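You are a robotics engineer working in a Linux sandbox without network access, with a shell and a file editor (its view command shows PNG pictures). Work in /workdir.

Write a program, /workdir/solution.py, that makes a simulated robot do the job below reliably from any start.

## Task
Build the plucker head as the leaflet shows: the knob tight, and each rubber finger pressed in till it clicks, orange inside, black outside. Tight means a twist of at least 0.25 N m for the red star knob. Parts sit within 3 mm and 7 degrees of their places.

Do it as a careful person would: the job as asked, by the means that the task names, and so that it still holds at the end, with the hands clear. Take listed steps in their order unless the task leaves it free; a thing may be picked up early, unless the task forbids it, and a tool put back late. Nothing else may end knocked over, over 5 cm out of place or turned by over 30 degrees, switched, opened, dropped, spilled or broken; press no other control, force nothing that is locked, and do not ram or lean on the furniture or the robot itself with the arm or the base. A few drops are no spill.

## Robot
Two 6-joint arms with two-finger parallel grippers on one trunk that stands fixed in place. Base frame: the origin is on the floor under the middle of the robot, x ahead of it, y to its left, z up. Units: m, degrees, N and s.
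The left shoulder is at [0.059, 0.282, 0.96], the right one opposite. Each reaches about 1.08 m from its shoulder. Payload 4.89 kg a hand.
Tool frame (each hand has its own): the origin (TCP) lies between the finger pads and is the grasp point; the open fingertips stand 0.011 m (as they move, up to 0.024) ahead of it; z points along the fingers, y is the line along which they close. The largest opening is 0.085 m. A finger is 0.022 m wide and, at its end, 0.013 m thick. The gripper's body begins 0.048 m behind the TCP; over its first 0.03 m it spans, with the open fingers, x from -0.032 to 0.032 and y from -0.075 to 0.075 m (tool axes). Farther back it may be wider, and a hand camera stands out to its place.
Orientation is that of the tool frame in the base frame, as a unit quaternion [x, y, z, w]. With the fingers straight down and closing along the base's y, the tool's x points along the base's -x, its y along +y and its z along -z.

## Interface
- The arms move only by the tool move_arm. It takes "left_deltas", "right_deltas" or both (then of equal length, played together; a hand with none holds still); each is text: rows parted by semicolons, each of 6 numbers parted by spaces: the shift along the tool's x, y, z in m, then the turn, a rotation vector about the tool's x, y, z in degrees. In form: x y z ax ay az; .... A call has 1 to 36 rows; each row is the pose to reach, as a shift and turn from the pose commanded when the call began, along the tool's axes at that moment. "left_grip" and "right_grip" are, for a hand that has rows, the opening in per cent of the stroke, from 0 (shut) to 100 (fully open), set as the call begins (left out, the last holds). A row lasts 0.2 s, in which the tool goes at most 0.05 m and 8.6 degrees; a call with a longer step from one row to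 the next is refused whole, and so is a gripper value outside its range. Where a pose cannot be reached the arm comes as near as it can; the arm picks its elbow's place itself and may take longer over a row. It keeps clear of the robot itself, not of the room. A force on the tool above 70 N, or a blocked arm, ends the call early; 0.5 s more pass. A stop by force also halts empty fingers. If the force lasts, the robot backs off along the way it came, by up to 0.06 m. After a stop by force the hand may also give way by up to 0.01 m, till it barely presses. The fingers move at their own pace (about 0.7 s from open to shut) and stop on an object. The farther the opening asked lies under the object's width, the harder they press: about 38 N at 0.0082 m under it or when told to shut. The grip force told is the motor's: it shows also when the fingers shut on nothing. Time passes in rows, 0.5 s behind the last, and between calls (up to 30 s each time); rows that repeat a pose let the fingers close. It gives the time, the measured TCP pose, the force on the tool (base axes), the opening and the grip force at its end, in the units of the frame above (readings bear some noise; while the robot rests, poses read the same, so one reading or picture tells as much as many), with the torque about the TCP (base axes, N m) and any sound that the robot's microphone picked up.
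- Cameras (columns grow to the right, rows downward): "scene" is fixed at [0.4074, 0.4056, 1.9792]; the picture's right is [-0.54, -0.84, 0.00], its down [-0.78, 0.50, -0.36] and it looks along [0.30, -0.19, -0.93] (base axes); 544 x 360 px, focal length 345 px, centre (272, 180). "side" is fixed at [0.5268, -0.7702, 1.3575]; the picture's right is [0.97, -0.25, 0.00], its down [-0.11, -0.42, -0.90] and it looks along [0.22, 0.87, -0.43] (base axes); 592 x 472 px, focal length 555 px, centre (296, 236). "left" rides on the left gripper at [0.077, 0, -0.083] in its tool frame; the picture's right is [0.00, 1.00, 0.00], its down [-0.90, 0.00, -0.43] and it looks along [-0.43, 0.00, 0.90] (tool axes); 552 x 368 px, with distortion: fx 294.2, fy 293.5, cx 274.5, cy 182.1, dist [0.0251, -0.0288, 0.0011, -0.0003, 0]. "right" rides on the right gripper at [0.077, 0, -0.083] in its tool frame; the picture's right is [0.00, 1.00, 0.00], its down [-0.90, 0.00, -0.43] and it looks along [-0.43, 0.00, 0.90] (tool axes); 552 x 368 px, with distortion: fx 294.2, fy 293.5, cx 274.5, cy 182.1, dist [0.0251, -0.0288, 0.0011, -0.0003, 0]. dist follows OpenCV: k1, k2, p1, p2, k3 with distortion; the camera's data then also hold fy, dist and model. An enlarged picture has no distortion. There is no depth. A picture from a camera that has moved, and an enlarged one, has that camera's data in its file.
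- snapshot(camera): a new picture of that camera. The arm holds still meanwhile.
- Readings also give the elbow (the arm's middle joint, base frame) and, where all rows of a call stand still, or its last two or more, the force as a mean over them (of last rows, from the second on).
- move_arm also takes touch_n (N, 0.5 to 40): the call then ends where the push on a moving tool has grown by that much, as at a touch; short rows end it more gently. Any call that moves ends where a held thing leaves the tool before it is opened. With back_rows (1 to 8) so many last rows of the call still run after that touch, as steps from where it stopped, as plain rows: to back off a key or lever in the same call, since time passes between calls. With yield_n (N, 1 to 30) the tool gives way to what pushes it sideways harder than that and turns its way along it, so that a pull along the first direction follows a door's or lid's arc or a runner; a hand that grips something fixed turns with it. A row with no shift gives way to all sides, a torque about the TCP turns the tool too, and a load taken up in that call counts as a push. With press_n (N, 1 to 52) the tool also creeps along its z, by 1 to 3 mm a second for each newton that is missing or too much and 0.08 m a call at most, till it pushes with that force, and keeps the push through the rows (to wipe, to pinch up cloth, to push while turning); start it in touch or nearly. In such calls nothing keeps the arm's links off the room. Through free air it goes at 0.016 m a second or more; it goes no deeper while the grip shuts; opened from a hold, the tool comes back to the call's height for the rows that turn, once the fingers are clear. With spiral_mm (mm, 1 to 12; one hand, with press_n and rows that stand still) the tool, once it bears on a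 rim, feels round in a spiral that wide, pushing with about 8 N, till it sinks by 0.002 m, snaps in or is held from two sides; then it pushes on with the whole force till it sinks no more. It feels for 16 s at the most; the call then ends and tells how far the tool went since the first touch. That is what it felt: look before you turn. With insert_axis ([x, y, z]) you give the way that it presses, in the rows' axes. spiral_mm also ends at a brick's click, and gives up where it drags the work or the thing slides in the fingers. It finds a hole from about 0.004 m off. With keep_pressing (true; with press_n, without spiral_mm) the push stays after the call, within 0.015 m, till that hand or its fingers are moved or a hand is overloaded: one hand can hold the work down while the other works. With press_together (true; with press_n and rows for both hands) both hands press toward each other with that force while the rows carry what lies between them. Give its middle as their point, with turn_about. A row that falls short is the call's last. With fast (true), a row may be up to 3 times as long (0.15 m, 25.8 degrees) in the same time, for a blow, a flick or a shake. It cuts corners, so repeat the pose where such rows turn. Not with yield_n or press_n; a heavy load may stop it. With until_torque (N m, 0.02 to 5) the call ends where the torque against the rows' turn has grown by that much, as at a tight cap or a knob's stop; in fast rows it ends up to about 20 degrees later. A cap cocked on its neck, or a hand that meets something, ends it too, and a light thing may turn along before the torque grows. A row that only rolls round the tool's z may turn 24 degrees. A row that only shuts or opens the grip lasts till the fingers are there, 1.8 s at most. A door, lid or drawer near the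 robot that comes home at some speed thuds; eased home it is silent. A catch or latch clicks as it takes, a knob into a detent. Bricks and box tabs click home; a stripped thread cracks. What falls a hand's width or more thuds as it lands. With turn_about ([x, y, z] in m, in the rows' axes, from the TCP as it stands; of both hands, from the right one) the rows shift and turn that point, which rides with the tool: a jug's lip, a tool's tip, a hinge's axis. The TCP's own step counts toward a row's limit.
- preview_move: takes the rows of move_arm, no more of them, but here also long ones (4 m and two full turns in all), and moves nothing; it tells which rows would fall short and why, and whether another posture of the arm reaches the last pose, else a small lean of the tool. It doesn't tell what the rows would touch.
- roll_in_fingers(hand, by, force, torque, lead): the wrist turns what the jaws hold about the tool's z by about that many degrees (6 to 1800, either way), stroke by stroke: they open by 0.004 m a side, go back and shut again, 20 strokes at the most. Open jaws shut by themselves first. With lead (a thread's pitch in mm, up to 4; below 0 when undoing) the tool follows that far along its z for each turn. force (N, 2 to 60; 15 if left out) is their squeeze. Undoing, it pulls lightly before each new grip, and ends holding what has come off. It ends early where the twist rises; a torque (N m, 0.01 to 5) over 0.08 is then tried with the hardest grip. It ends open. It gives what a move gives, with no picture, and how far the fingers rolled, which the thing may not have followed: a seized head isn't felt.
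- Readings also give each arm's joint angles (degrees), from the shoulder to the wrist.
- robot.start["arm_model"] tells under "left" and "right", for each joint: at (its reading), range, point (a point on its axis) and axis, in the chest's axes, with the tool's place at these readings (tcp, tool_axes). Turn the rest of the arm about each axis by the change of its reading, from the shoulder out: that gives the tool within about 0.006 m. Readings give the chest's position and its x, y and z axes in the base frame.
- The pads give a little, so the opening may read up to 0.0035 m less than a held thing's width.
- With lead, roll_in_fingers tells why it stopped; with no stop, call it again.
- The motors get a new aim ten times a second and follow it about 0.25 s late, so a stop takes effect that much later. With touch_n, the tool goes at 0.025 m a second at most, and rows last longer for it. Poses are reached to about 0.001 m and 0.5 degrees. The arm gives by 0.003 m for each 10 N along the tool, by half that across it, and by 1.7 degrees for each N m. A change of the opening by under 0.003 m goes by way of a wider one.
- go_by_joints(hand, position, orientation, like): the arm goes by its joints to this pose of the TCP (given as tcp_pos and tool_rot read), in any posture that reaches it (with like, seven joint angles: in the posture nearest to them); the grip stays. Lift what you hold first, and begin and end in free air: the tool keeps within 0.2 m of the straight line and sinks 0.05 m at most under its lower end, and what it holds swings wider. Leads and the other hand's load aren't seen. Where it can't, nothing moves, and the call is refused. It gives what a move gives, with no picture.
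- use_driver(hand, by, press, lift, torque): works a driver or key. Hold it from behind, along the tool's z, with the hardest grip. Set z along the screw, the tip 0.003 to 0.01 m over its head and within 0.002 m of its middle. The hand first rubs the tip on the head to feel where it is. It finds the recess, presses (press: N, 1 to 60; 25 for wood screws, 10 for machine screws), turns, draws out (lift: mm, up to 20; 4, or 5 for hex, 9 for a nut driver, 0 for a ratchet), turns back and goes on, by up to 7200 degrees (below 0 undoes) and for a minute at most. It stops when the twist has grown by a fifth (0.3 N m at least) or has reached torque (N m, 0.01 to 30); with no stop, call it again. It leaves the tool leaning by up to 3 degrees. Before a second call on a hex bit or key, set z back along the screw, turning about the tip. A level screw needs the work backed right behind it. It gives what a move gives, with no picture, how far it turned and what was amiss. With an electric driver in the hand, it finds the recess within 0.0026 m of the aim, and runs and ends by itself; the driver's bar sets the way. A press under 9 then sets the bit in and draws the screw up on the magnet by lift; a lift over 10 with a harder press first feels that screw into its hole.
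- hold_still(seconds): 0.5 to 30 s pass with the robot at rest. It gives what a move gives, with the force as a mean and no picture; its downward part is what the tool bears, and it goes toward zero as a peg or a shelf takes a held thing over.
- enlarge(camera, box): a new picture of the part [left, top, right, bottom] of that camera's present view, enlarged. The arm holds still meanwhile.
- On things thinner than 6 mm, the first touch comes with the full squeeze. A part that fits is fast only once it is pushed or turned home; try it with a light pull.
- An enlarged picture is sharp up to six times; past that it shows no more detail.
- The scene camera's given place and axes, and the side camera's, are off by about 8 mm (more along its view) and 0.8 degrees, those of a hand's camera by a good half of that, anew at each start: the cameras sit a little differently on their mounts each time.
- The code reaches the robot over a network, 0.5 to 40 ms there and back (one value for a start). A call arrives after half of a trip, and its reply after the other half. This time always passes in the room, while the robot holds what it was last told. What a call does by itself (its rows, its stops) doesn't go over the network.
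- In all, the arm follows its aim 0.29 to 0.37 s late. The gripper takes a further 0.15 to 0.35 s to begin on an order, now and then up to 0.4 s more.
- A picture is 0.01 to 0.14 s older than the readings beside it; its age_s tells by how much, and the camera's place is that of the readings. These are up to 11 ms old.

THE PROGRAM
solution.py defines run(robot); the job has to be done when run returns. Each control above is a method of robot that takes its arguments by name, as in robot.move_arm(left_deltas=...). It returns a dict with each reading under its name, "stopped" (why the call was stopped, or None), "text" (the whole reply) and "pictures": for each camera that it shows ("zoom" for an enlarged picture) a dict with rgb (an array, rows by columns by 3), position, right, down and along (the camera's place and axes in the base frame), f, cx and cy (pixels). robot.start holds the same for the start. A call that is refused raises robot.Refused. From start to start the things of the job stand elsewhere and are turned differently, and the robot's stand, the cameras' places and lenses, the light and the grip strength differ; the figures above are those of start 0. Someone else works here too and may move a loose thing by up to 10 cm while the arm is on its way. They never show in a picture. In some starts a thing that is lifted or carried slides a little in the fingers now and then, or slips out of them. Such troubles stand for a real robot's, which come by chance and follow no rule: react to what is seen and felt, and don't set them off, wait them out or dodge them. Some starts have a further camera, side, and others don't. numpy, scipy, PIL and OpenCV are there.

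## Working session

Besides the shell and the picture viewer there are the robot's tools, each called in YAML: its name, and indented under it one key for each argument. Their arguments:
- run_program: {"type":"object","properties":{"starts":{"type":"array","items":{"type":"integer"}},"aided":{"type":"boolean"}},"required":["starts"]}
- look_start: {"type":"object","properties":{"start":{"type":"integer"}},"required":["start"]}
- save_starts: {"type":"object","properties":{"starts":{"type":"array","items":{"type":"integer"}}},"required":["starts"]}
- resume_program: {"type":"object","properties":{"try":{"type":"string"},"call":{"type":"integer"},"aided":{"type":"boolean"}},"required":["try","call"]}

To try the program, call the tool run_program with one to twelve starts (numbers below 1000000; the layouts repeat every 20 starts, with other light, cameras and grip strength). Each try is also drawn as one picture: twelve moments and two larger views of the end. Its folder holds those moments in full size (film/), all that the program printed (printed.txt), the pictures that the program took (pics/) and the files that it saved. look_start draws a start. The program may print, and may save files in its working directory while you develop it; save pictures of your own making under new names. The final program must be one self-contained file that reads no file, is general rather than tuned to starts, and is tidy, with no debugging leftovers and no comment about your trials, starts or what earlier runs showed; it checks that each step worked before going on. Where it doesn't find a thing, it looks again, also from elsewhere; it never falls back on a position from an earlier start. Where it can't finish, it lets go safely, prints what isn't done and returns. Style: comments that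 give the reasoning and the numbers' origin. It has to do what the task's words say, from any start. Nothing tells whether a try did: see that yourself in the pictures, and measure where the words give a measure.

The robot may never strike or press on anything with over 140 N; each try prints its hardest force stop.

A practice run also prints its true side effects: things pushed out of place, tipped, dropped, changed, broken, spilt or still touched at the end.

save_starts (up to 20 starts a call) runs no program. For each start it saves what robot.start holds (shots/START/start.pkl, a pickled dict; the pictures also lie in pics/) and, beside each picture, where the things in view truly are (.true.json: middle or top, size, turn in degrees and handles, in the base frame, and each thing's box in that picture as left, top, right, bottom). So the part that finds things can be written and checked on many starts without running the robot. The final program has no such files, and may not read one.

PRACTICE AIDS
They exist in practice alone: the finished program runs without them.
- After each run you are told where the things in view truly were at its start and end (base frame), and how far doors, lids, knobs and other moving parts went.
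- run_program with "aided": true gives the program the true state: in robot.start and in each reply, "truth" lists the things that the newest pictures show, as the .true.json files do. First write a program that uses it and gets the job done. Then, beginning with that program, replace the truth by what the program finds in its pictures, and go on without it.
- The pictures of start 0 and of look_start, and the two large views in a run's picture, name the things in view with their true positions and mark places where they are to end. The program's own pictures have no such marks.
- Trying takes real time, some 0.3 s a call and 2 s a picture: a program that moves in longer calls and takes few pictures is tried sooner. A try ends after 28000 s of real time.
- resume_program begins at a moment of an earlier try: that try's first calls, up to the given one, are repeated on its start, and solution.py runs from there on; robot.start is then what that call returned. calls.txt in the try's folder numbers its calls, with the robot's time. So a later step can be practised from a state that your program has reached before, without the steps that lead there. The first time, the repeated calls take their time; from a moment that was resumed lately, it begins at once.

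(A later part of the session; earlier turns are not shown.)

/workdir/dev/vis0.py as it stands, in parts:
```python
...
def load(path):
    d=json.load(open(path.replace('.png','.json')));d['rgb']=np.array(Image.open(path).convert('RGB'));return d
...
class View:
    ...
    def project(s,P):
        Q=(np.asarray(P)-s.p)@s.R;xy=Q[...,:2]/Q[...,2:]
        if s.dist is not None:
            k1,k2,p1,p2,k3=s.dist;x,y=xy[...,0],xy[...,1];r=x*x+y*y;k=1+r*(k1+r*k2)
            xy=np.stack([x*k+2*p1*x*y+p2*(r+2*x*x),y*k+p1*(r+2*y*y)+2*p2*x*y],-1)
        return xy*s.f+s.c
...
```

```bash
cd /workdir; cat dev/cal1.py; cat dev/ex9.py; cat dev/meas.py; cat mont.py
```

```text
from vis0 import *
from scipy.optimize import least_squares
import sys
D='/workdir/runs/005_start1/pics/'
def model(x,g):
    P=[];N=[]
    for r,n,a0 in ((g[0],4,0),(g[1],8,np.pi/8)):
        for k in range(n):
            a=x[3]+a0+k*2*np.pi/n+(g[3] if n==8 else 0)
            p,nn=circle(x[:3]+[r*np.cos(a),r*np.sin(a),0],g[2],16);P.append(p);N.append(nn)
    return np.vstack(P),np.vstack(N)
for name,files in (('zoom',[f'{k:03d}_zoom.png' for k in (3,7,11,14,18,21,25)]),('raw',[f'{k:03d}_left.png' for k in (2,6,10,13,17,20,24)])):
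  for off in (0,-0.5):
    V=[View(load(D+f)) for f in files]
    for v in V: v.c+=off
    z=np.r_[0.832,0.375,0.857,np.radians(-70),0.046,0.078,0.008,0,np.zeros(6)]
    z[8:]=[0.004,-0.002,0,0,0,0] if 0 else 0
    for rng in (14,12,10,8,6,4,3,2,2):
        rng=max(2,rng*V[0].f[0]/440)
        P,N=model(z[:4],z[4:8]);M=[]
        for v in V: v.set(z[8:]);M.append(edges(v,v.grey,P,N,rng,1))
        def res(z):
            P,N=model(z[:4],z[4:8]);o=[]
            for v,(q,n,ok) in zip(V,M): v.set(z[8:]);o.append(((v.project(P)-q)*n).sum(1)[ok])
            return np.concatenate(o)
        r=least_squares(res,z,loss='cauchy',f_scale=rng/6,x_scale=1e-3);z=r.x
    print(name,off,np.round(z[:3]*1e3,2),np.degrees(z[3]).round(2),np.round(z[4:7]*1e3,2),np.degrees(z[7]).round(2),np.round(z[8:11]*1e3,2),np.degrees(z[11:]).round(3),np.median(abs(r.fun)).round(3),len(r.fun))
    if name=='zoom' and off==0: np.save('cal1.npy',z)
z=np.load('cal1.npy')
for f in ('025_zoom','026_zoom','027_zoom','028_zoom','024_left'):
    v=View(load(D+f+'.png'),z[8:]);P,N=model(z[:4],z[4:8]);q,n,ok=edges(v,v.grey,P,N,3,1);d=((q-v.project(P))*n).sum(1)
    r=least_squares(lambda t:(n@t-d)[ok],[0,0],loss='cauchy',f_scale=0.3);print(f,v.f,v.c,r.x.round(2),ok.sum())
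import json
def run(robot):
    st={'r':robot.start};L=Arm(robot,'left',st);Rr=Arm(robot,'right',st)
    out=[];truth={}
    def note(r):
        for t in r.get('truth',[]): truth[(t['name'],tuple(np.round(t['centre'],2)))]=t
    note(robot.start)
    def view(a,tag,t,dist,slant,az,half=None):
        for sl in range(slant,70,5):
            R=down(az,sl-25.5);p=aim(t,dist,R)
            if reach(a.side,p,R)[0]<0.8: break
        a.go(p,R,step=0.049,turn=8.5,hold=1)
        if half is None: r=a.look();pic=r['pictures'][a.side]
        else:
            h=min(half/dist*294,180);r=robot.enlarge(camera=a.side,box=[int(274-1.5*h),int(182-h),int(274+1.5*h),int(182+h)]);pic=r['pictures']['zoom']
        note(r);out.append((tag,a.side,pic,a.p,a.R))
    Rr.go([0.45,-0.45,1.15],down(0))
    for y,sl,az,d in ((0.55,25,0,0.4),(0.3,25,0,0.4),(0.05,25,-10,0.4),(-0.05,48,-30,0.4),(0.15,48,0,0.4),(0.35,48,0,0.4)): view(L,'survey',[0.78,y,0.84],d,sl,az)
    c=find(robot,'plate')[0]['centre']
    for sl,az in ((55,0),(25,60),(15,0),(25,-60)): view(L,'plate',c,0.26,sl,az,0.105)
    for n in ('ring','washer','knob'):
        c=find(robot,n)[0]['centre']
        for sl,az in ((45,0),(20,0)): view(L,n,c,0.25,sl,az,0.04)
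    c=np.array(find(robot,'hub')[0]['centre'])
    for sl,az in ((15,-20),(50,-50),(50,10)): view(L,'hub',c-[0,0,0.02],0.28,sl,az,0.1)
    L.go([0.45,0.6,1.15],down(0))
    c=find(robot,'plate')[0]['centre']
    for sl,az,d in ((55,45,0.55),(55,70,0.55),(50,90,0.5)): view(Rr,'rplate',c,d,sl,az,0.105)
    for y,sl,az,d in ((-0.05,48,30,0.4),(-0.05,20,15,0.4),(-0.25,15,0,0.4),(-0.45,15,0,0.4),(-0.4,48,10,0.4),(-0.2,48,0,0.4)): view(Rr,'survey',[0.78,y,0.86],d,sl,az)
    lying=[t for t in truth.values() if 'rubber' in t['name'] and t['tilt']>20]
    for t in lying:
        for sl,az in ((25,20),(50,-20),(45,70)): view(Rr,'lying',t['centre'],0.28,sl,az,0.09)
    pickle.dump((out,list(truth.values())),open('data.pkl','wb'))
from vis0 import *
m=np.r_[np.array([1.9,-0.8,1.41])*1e-3,np.radians([0.122,0.016,-0.341])]
def plane(v,o,e1,e2,a,b,res,grid=0.01):
    A=np.arange(a[0],a[1],res);B=np.arange(b[1],b[0],-res)
    P=np.asarray(o)+A[None,:,None]*np.asarray(e1)+B[:,None,None]*np.asarray(e2)
    uv=v.project(P).astype(np.float32)
    im=cv2.remap(v.rgb,uv[...,0],uv[...,1],cv2.INTER_CUBIC).clip(0,255)
    im=(255*(im/255)**0.7).astype(np.uint8).copy()
    for t in np.arange(np.ceil(a[0]/grid),a[1]/grid):
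        x=int(round((t*grid-a[0])/res));cv2.line(im,(x,0),(x,8),(255,0,0));cv2.putText(im,'%d'%round(t*grid*1e3),(x-8,20),0,0.35,(255,0,0))
        for u in np.arange(np.ceil(b[0]/grid),b[1]/grid):
            y=int(round((b[1]-u*grid)/res));cv2.circle(im,(x,y),1,(255,0,0),-1)
    for t in np.arange(np.ceil(b[0]/grid),b[1]/grid):
        y=int(round((b[1]-t*grid)/res));cv2.putText(im,'%d'%round(t*grid*1e3),(0,y+3),0,0.35,(255,0,0))
    return im
def side(v,c,a,b,res):
    d=np.array(c)-v.p;d[2]=0;d/=np.linalg.norm(d)
    return plane(v,c,[d[1],-d[0],0],[0,0,1],a,b,res)
def hcat(ims):
    h=max(i.shape[0] for i in ims);return np.hstack([np.pad(i,((0,h-i.shape[0]),(0,4),(0,0))) for i in ims])
if __name__=='__main__':
    D='/workdir/runs/005_start1/pics/'
    ims=[side(View(load(D+'039_zoom.png'),m),[0.73,0.073,0.84],(-0.05,0.05),(-0.01,0.11),0.00015),
     side(View(load(D+'045_zoom.png'),m),[0.632,-0.079,0.84],(-0.025,0.025),(-0.01,0.11),0.00015)]
    y=np.radians(-93);e1=[np.cos(y),np.sin(y),0];e2=[-np.sin(y),np.cos(y),0]
    ims.append(plane(View(load(D+'031_zoom.png'),m),[0.73,0.073,0.852],e1,e2,(-0.09,0.09),(-0.09,0.09),0.00025))
    Image.fromarray(hcat(ims)).save('../pics/m.png')
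import sys
from PIL import Image, ImageDraw
def mont(files,out,cols=3,scale=1.0):
    ims=[Image.open(f).convert('RGB') for f in files]
    w=max(i.width for i in ims);h=max(i.height for i in ims)
    w=int(w*scale);h=int(h*scale)
    W=Image.new('RGB',(cols*w,((len(ims)+cols-1)//cols)*h))
    for k,(im,f) in enumerate(zip(ims,files)):
        im=im.resize((int(im.width*scale),int(im.height*scale)),Image.LANCZOS)
        ImageDraw.Draw(im).text((2,2),f.split('/')[-1],fill=(255,0,255))
        W.paste(im,((k%cols)*w,(k//cols)*h))
    W.save(out)
if __name__=='__main__':
    mont(sys.argv[4:],sys.argv[1],int(sys.argv[2]),float(sys.argv[3]))
```

View /workdir/start0/pics/000_scene.png

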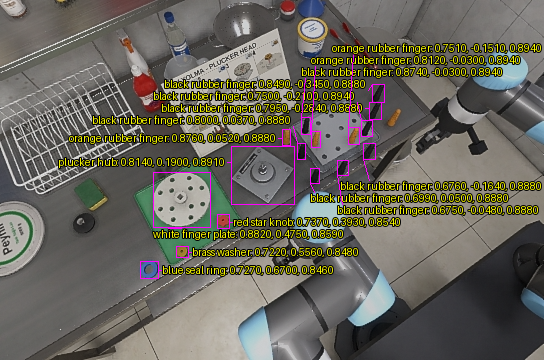

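```bash
cd /workdir; cat > dev/ds.py <<'E'
import pickle,glob,numpy as np,sys
from PIL import Image,ImageDraw
def dataset(n):
    f=glob.glob(f'/workdir/runs/01[23]_start{n}/data.pkl')[0]
    return pickle.load(open(f,'rb'))
ALL=[22,24,25,27,29,30,31,33,35,37,38,39]
def sheet(ims,out,cols=3,scale=1.0,labels=None):
    w=int(max(i.shape[1] for i in ims)*scale);h=int(max(i.shape[0] for i in ims)*scale)
    W=Image.new('RGB',(cols*w,((len(ims)+cols-1)//cols)*h))
    for k,a in enumerate(ims):
        if a.dtype==bool:a=a*255
        im=Image.fromarray(np.clip(a,0,255).astype(np.uint8)).convert('RGB');im=im.resize((int(im.width*scale),int(im.height*scale)),Image.LANCZOS)
        if labels: ImageDraw.Draw(im).text((2,2),str(labels[k]),fill=(255,0,255))
        W.paste(im,((k%cols)*w,(k//cols)*h))
    W.save('/workdir/pics/'+out)
E
cd dev; python3 -c "
from ds import *
o,t=dataset(27)
sheet([x[2]['rgb'] for x in o if x[0]=='survey'],'a.png',3,1.0)
for x in t: print(x)
print(o[0][2].keys())
"
```

```text
{'name': 'plucker hub', 'centre': [0.79, 0.1, 0.891], 'size': [0.16, 0.16, 0.102], 'yaw': 166.0, 'tilt': 0, 'foot_top_z': [0.84, 0.941]}
{'name': 'blue seal ring', 'centre': [0.687, 0.46, 0.85], 'size': [0.054, 0.054, 0.012], 'yaw': -90.0, 'tilt': 0, 'foot_top_z': [0.844, 0.856]}
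{'name': 'white finger plate', 'centre': [0.832, 0.375, 0.859], 'size': [0.194, 0.194, 0.03], 'yaw': -70.0, 'tilt': 0, 'foot_top_z': [0.844, 0.874]}
{'name': 'brass washer', 'centre': [0.638, 0.527, 0.844], 'size': [0.036, 0.036, 0.009], 'yaw': -176.0, 'tilt': 0, 'foot_top_z': [0.84, 0.849]}
{'name': 'red star knob', 'centre': [0.687, 0.293, 0.854], 'size': [0.042, 0.042, 0.021], 'yaw': -90.0, 'tilt': 0, 'foot_top_z': [0.844, 0.865]}
{'name': 'black rubber finger', 'centre': [0.802, -0.429, 0.888], 'size': [0.027, 0.027, 0.097], 'yaw': 123.0, 'tilt': 0, 'foot_top_z': [0.84, 0.937]}
{'name': 'black rubber finger', 'centre': [0.905, -0.14, 0.87], 'size': [0.027, 0.027, 0.097], 'yaw': 36.0, 'tilt': 74, 'foot_top_z': [0.842, 0.899]}
{'name': 'black rubber finger', 'centre': [0.703, -0.379, 0.888], 'size': [0.027, 0.027, 0.097], 'yaw': 71.0, 'tilt': 0, 'foot_top_z': [0.84, 0.937]}
{'name': 'black rubber finger', 'centre': [0.842, -0.05, 0.888], 'size': [0.027, 0.027, 0.097], 'yaw': 19.0, 'tilt': 0, 'foot_top_z': [0.84, 0.937]}
{'name': 'black rubber finger', 'centre': [0.624, -0.015, 0.888], 'size': [0.027, 0.027, 0.097], 'yaw': -116.0, 'tilt': 0, 'foot_top_z': [0.84, 0.937]}
{'name': 'black rubber finger', 'centre': [0.623, -0.132, 0.888], 'size': [0.027, 0.027, 0.097], 'yaw': -119.0, 'tilt': 0, 'foot_top_z': [0.84, 0.937]}
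{'name': 'black rubber finger', 'centre': [0.773, -0.076, 0.888], 'size': [0.027, 0.027, 0.097], 'yaw': 159.0, 'tilt': 0, 'foot_top_z': [0.84, 0.937]}
{'name': 'black rubber finger', 'centre': [0.625, -0.31, 0.888], 'size': [0.027, 0.027, 0.097], 'yaw': 7.0, 'tilt': 0, 'foot_top_z': [0.84, 0.937]}
{'name': 'orange rubber finger', 'centre': [0.627, 0.101, 0.888], 'size': [0.027, 0.027, 0.097], 'yaw': 36.0, 'tilt': 0, 'foot_top_z': [0.84, 0.937]}
{'name': 'orange rubber finger', 'centre': [0.678, -0.06, 0.888], 'size': [0.027, 0.027, 0.097], 'yaw': 54.0, 'tilt': 0, 'foot_top_z': [0.84, 0.937]}
{'name': 'orange rubber finger', 'centre': [0.665, -0.437, 0.888], 'size': [0.027, 0.027, 0.097], 'yaw': 89.0, 'tilt': 0, 'foot_top_z': [0.84, 0.937]}
dict_keys(['position', 'right', 'down', 'along', 'f', 'cx', 'cy', 'fy', 'dist', 'model', 'age_s', 'rgb'])
```

View /workdir/pics/a.png

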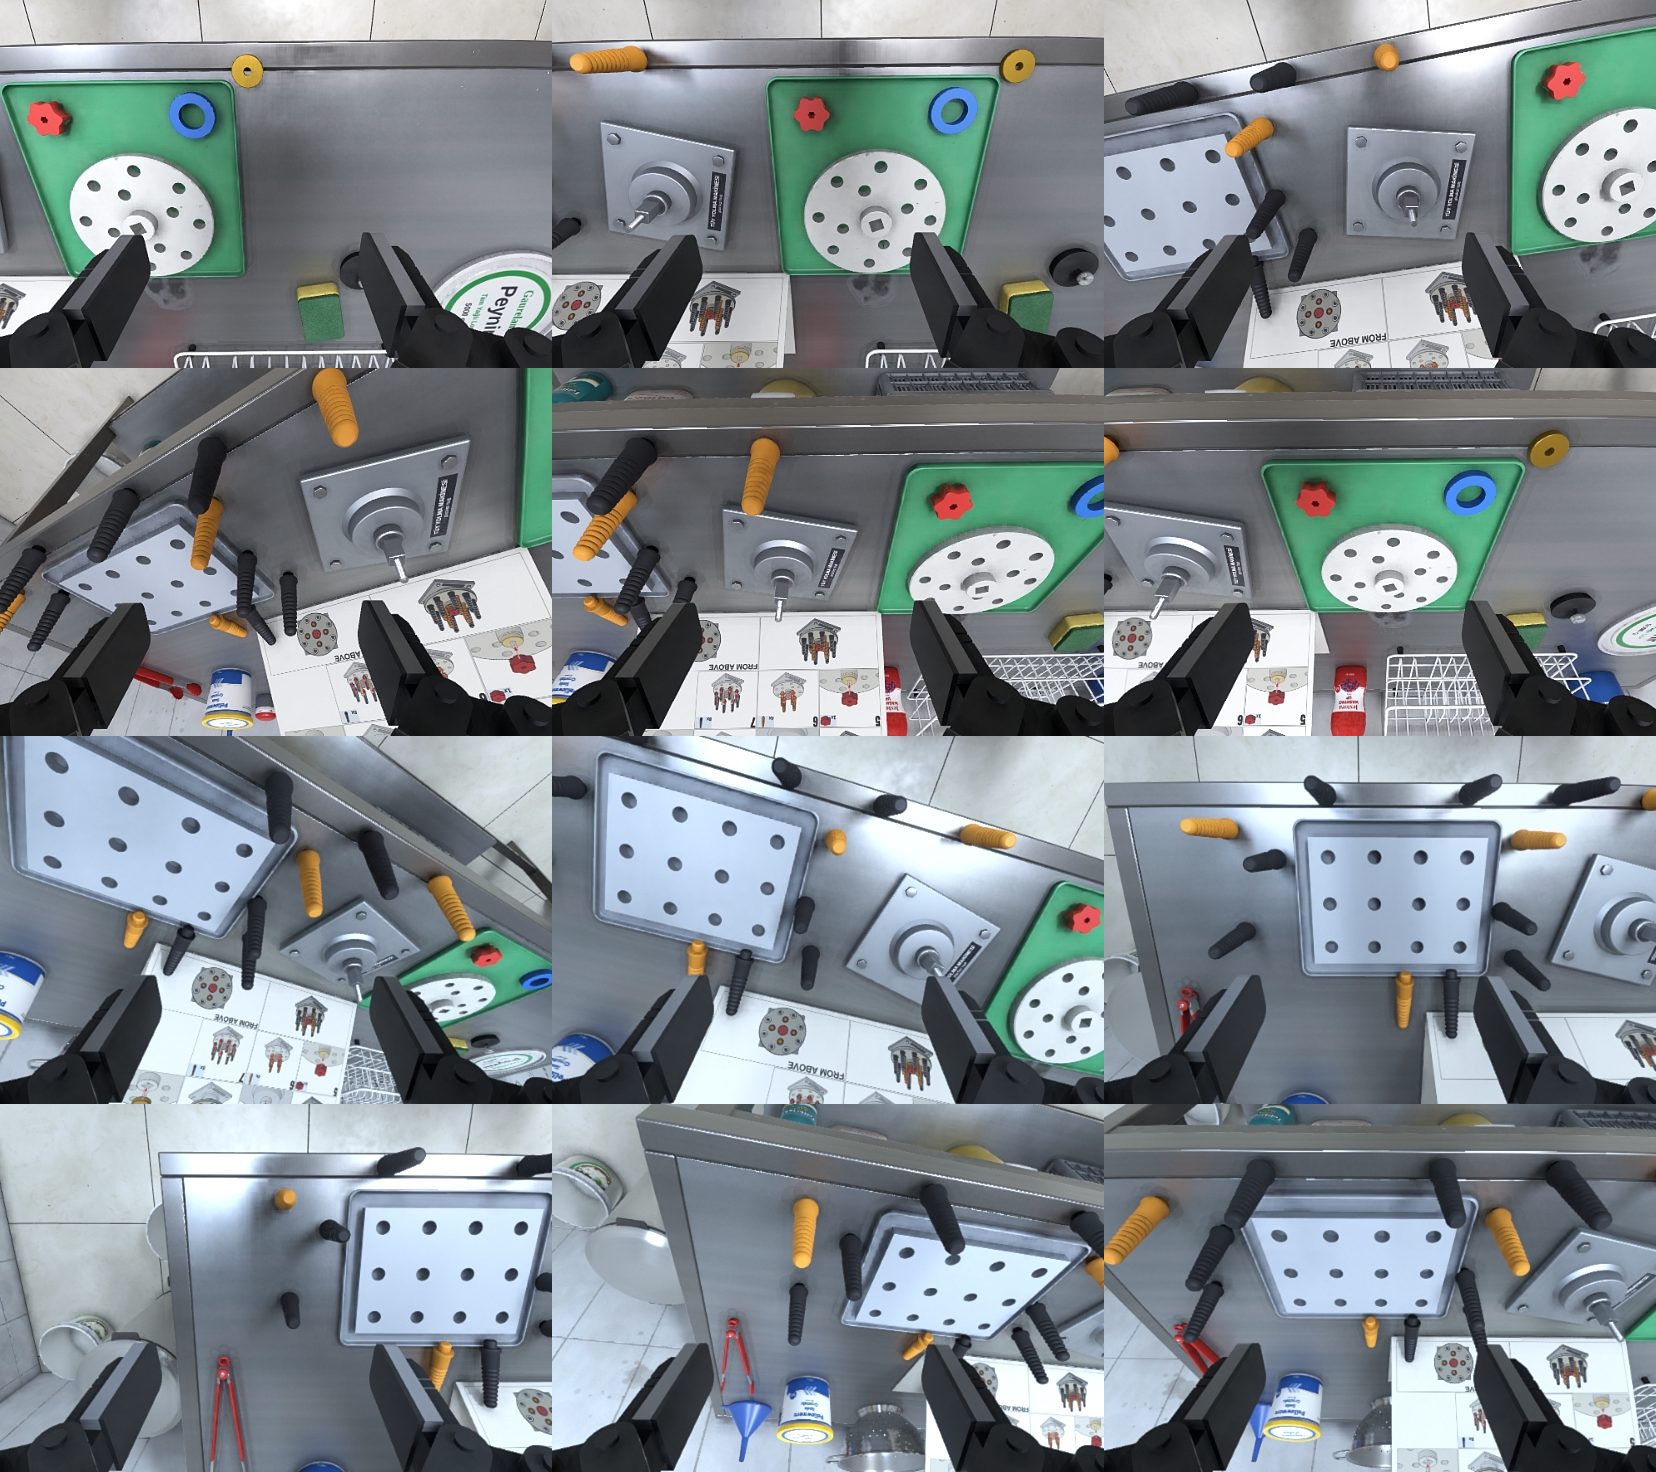

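```bash
cd /workdir/dev; python3 -c "
from ds import *
ims=[];im2=[]
for n in ALL:
    o,t=dataset(n);s=[x[2]['rgb'] for x in o if x[0]=='survey'];ims.append(s[8]);im2.append(s[1])
sheet(ims,'a.png',3,1.0,ALL);sheet(im2,'b.png',3,1.0,ALL)
"
```

```text
(no output)
```

View /workdir/pics/a.png

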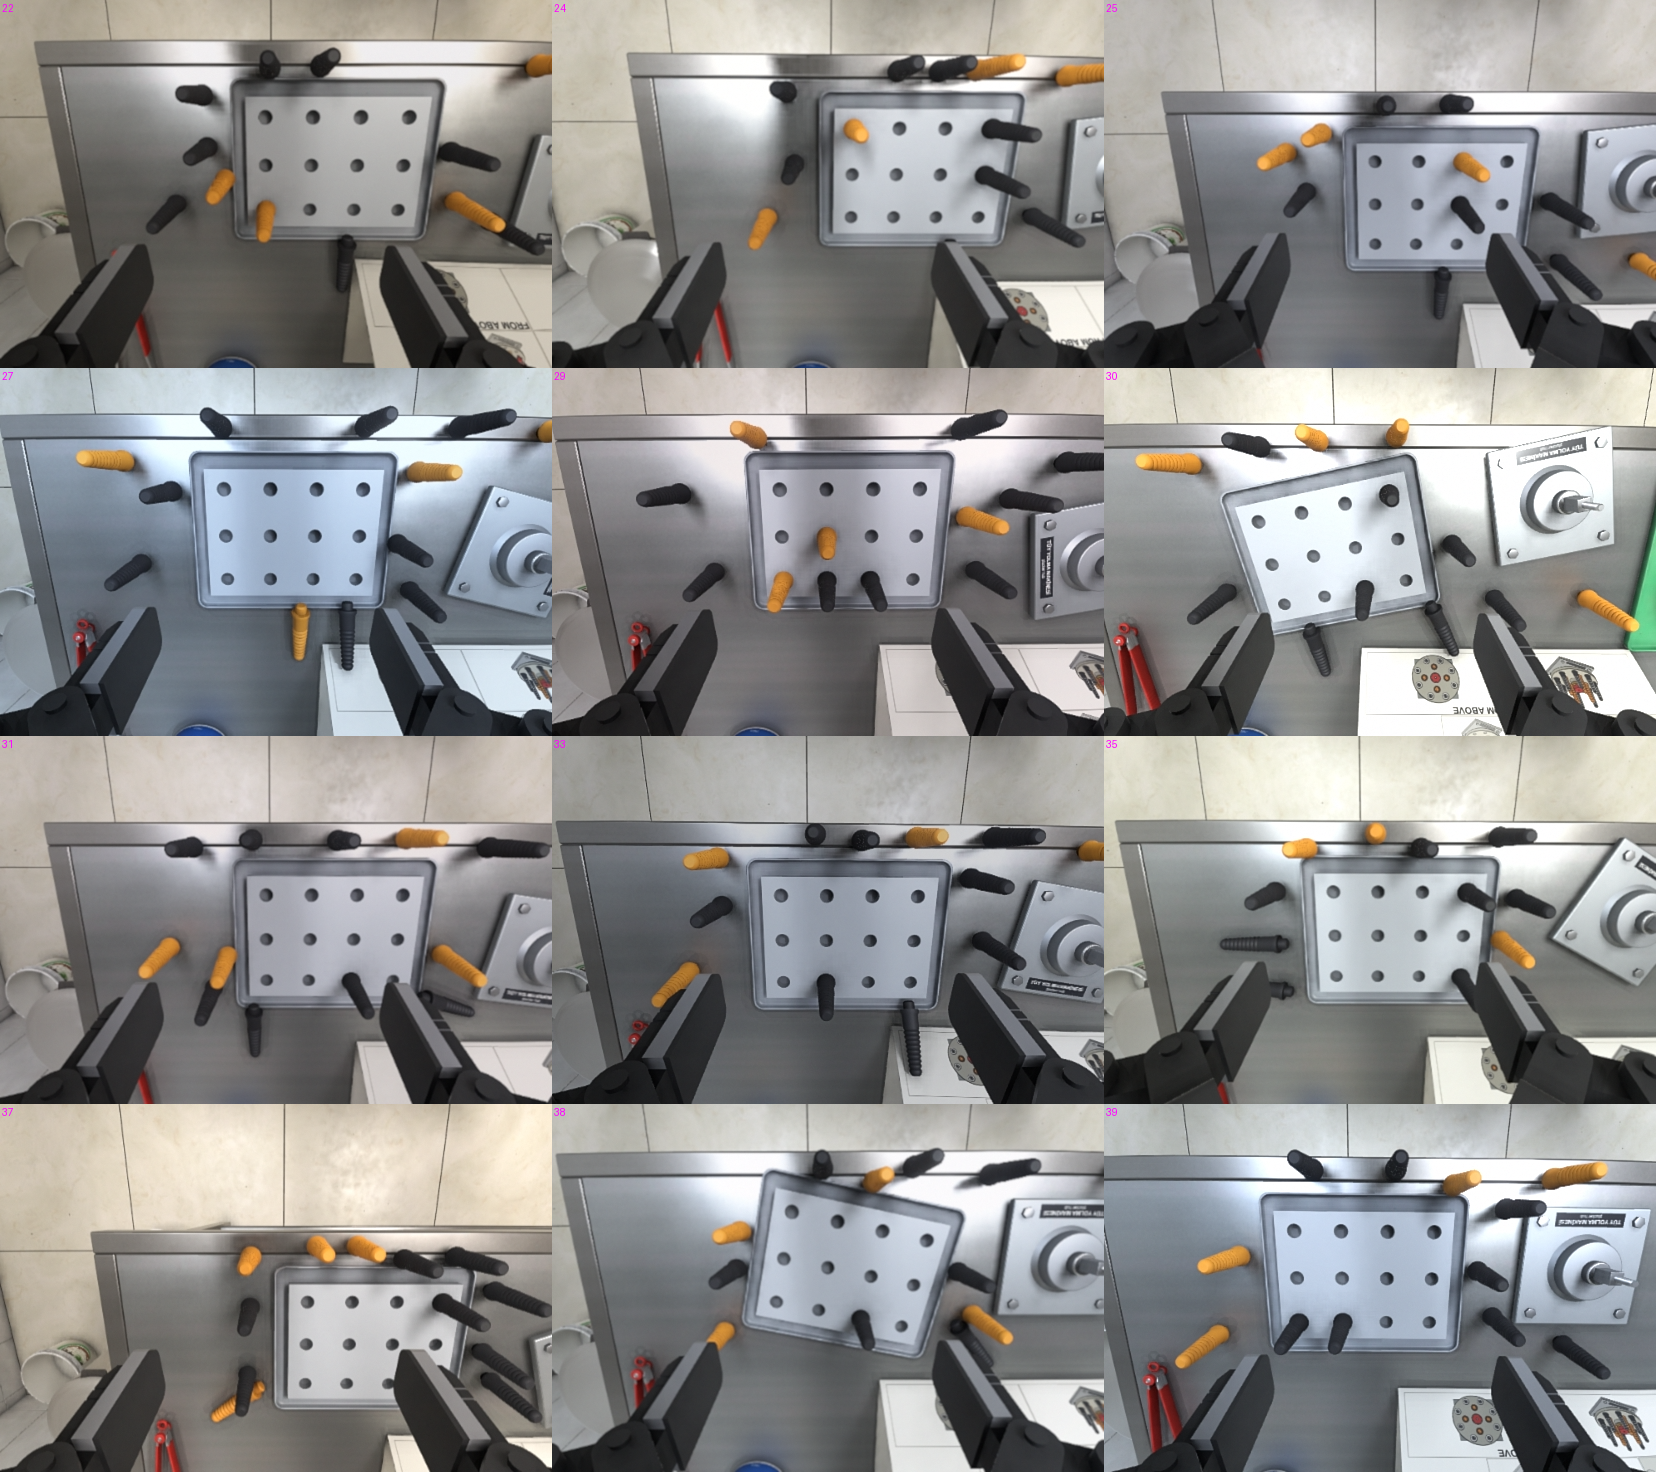

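View /workdir/pics/b.png

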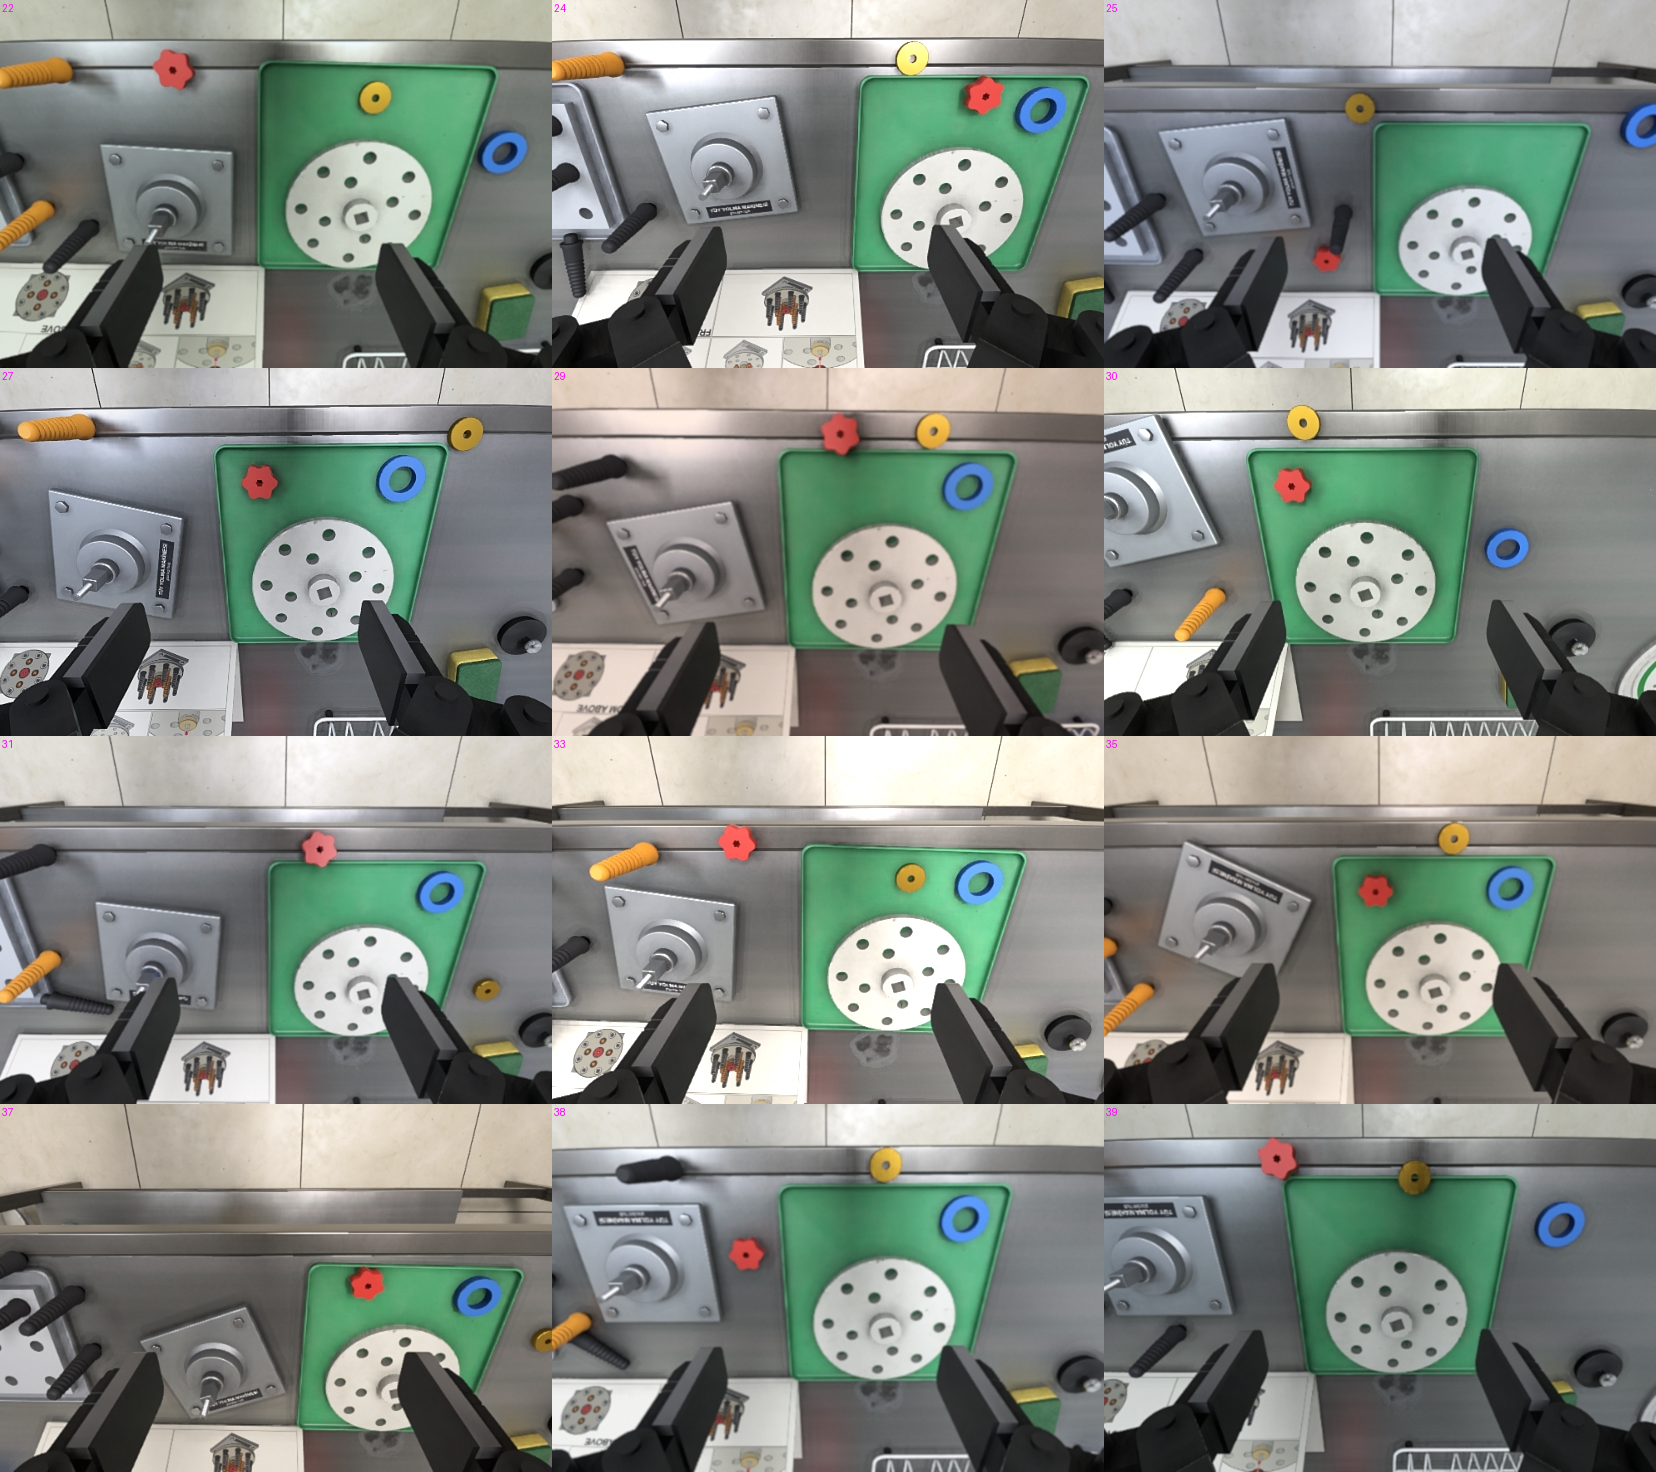

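```bash
cd /workdir/dev; cat > st1.py <<'E'
from ds import *
from vis0 import *
np.set_printoptions(precision=2,suppress=True,linewidth=200)
for n in ALL:
    o,T=dataset(n);acc={}
    for tag,side,pic,p,R in o:
        if tag!='survey':continue
        v=View(pic);med=np.median(v.grey[:230])
        hsv=cv2.cvtColor(v.rgb/255,cv2.COLOR_RGB2HSV)
        cl=cv2.morphologyEx(cv2.GaussianBlur(v.grey,(0,0),1),cv2.MORPH_CLOSE,cv2.getStructuringElement(cv2.MORPH_ELLIPSE,(37,37)))
        for t in T:
            c=np.array(t['centre']);k=t['name'].split()[0]
            if k=='plucker':continue
            if k=='blue':c=c+[0.021,0,0.004]
            if k=='brass':c=c+[0,0.011,0.003]
            if k=='red':c=c+[0,0.011,0.008]
            if k=='white':c=c+[0,0.06,0]
            if k=='black' and t['tilt']>20:k='lying'
            u=v.project(c)
            if not(5<u[0]<545 and 5<u[1]<225):continue
            x,y=int(u[0]+.5),int(u[1]+.5)
            h=np.median(hsv[y-2:y+3,x-2:x+3].reshape(-1,3),0);g=np.median(v.grey[y-2:y+3,x-2:x+3])
            if h[0]>330:h[0]-=360
            acc.setdefault(k,[]).append([*h,g,g/med,g/cl[y,x]])
    print(n)
    for k,a in sorted(acc.items()):
        a=np.array(a);q=np.percentile(a,[10,90],axis=0)
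        if k in('black','lying'):print('  ',k,len(a),'s',q[:,1],'g',q[:,3],'g/med',q[:,4],'g/close',q[:,5])
        elif k!='white' and n%3==0:print('  ',k,len(a),'h',q[:,0].round(),'s',q[:,1],'v',q[:,2])
E
python3 st1.py
```

```text
22
   black 44 s [0.03 0.09] g [26.53 82.93] g/med [0.19 0.69] g/close [0.22 0.9 ]
   lying 1 s [0.07 0.07] g [44.33 44.33] g/med [0.44 0.44] g/close [0.58 0.58]
24
   black 49 s [0.03 0.07] g [30.8  52.47] g/med [0.23 0.44] g/close [0.2  0.64]
   blue 4 h [ 94. 218.] s [0.27 0.68] v [0.73 0.86]
   brass 5 h [ 39. 151.] s [0.16 0.7 ] v [0.42 1.  ]
   orange 22 h [32. 34.] s [0.67 0.76] v [0.66 0.83]
   red 4 h [ 2. 32.] s [0.29 0.71] v [0.55 0.92]
25
   black 37 s [0.1  0.17] g [32.53 61.4 ] g/med [0.21 0.53] g/close [0.2  0.67]
   lying 1 s [0.09 0.09] g [43.67 43.67] g/med [0.44 0.44] g/close [0.53 0.53]
27
   black 40 s [0.11 0.24] g [31.47 69.93] g/med [0.23 0.6 ] g/close [0.21 0.55]
   blue 4 h [213. 218.] s [0.33 0.69] v [0.85 0.98]
   brass 5 h [206. 231.] s [0.06 0.16] v [0.34 0.63]
   lying 1 s [0.22 0.22] g [64.33 64.33] g/med [0.5 0.5] g/close [0.36 0.36]
   orange 18 h [32. 36.] s [0.61 0.72] v [0.59 0.89]
   red 7 h [-1. 48.] s [0.46 0.64] v [0.45 0.9 ]
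29
   black 48 s [0.07 0.11] g [27.57 46.3 ] g/med [0.23 0.47] g/close [0.26 0.49]
30
   black 29 s [0.04 0.07] g [43.07 73.33] g/med [0.26 0.64] g/close [0.23 0.59]
   blue 5 h [132. 217.] s [0.28 0.68] v [0.8  0.88]
   brass 6 h [42. 50.] s [0.63 0.75] v [0.49 0.98]
   lying 2 s [0.04 0.05] g [50.43 59.23] g/med [0.38 0.44] g/close [0.4  0.44]
   orange 15 h [33. 80.] s [0.26 0.75] v [0.58 0.96]
   red 7 h [2. 3.] s [0.64 0.72] v [0.81 1.  ]
31
   black 34 s [0.06 0.09] g [34.1  99.63] g/med [0.22 0.75] g/close [0.21 0.8 ]
   lying 1 s [0.06 0.06] g [46.33 46.33] g/med [0.47 0.47] g/close [0.45 0.45]
33
   black 46 s [0.04 0.15] g [28. 59.] g/med [0.18 0.51] g/close [0.21 0.78]
   blue 4 h [214. 217.] s [0.25 0.72] v [0.55 0.93]
   brass 5 h [ 40. 143.] s [0.3  0.75] v [0.36 0.75]
   orange 20 h [31. 34.] s [0.71 0.75] v [0.5  0.87]
   red 6 h [1. 3.] s [0.57 0.75] v [0.68 1.  ]
35
   black 39 s [0.04 0.07] g [38.2  49.47] g/med [0.21 0.46] g/close [0.22 0.44]
   lying 7 s [0.05 0.2 ] g [53.6  88.87] g/med [0.29 0.74] g/close [0.57 0.82]
37
   black 39 s [0.03 0.07] g [33.13 47.67] g/med [0.18 0.45] g/close [0.21 0.51]
38
   black 47 s [0.08 0.13] g [33.87 51.2 ] g/med [0.23 0.43] g/close [0.22 0.55]
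   lying 3 s [0.09 0.16] g [49.47 62.27] g/med [0.44 0.55] g/close [0.44 0.64]
39
   black 43 s [0.1  0.19] g [27.67 55.67] g/med [0.22 0.5 ] g/close [0.22 0.54]
   blue 4 h [197. 214.] s [0.08 0.15] v [0.33 0.43]
   brass 7 h [ 51. 145.] s [0.49 0.66] v [0.31 0.6 ]
   orange 18 h [32. 68.] s [0.45 0.75] v [0.43 0.68]
   red 6 h [-2.  3.] s [0.39 0.61] v [0.66 0.84]
```

```bash
cd /workdir/dev; python3 -c "
from ds import *
ims=[];lab=[]
for n in (22,29,39,35):
    o,t=dataset(n)
    for tag in ('knob','washer','ring'):
        for x in o:
            if x[0]==tag: ims.append(x[2]['rgb'][:,92:460]);lab.append(n)
sheet(ims,'a.png',6,0.75,lab)
ims=[];lab=[]
for n in (22,25,29,30,37,39):
    o,t=dataset(n)
    for x in o:
        if x[0]=='hub': ims.append(x[2]['rgb']);lab.append(n)
sheet(ims,'b.png',3,0.9,lab)
"
```

```text
(no output)
```

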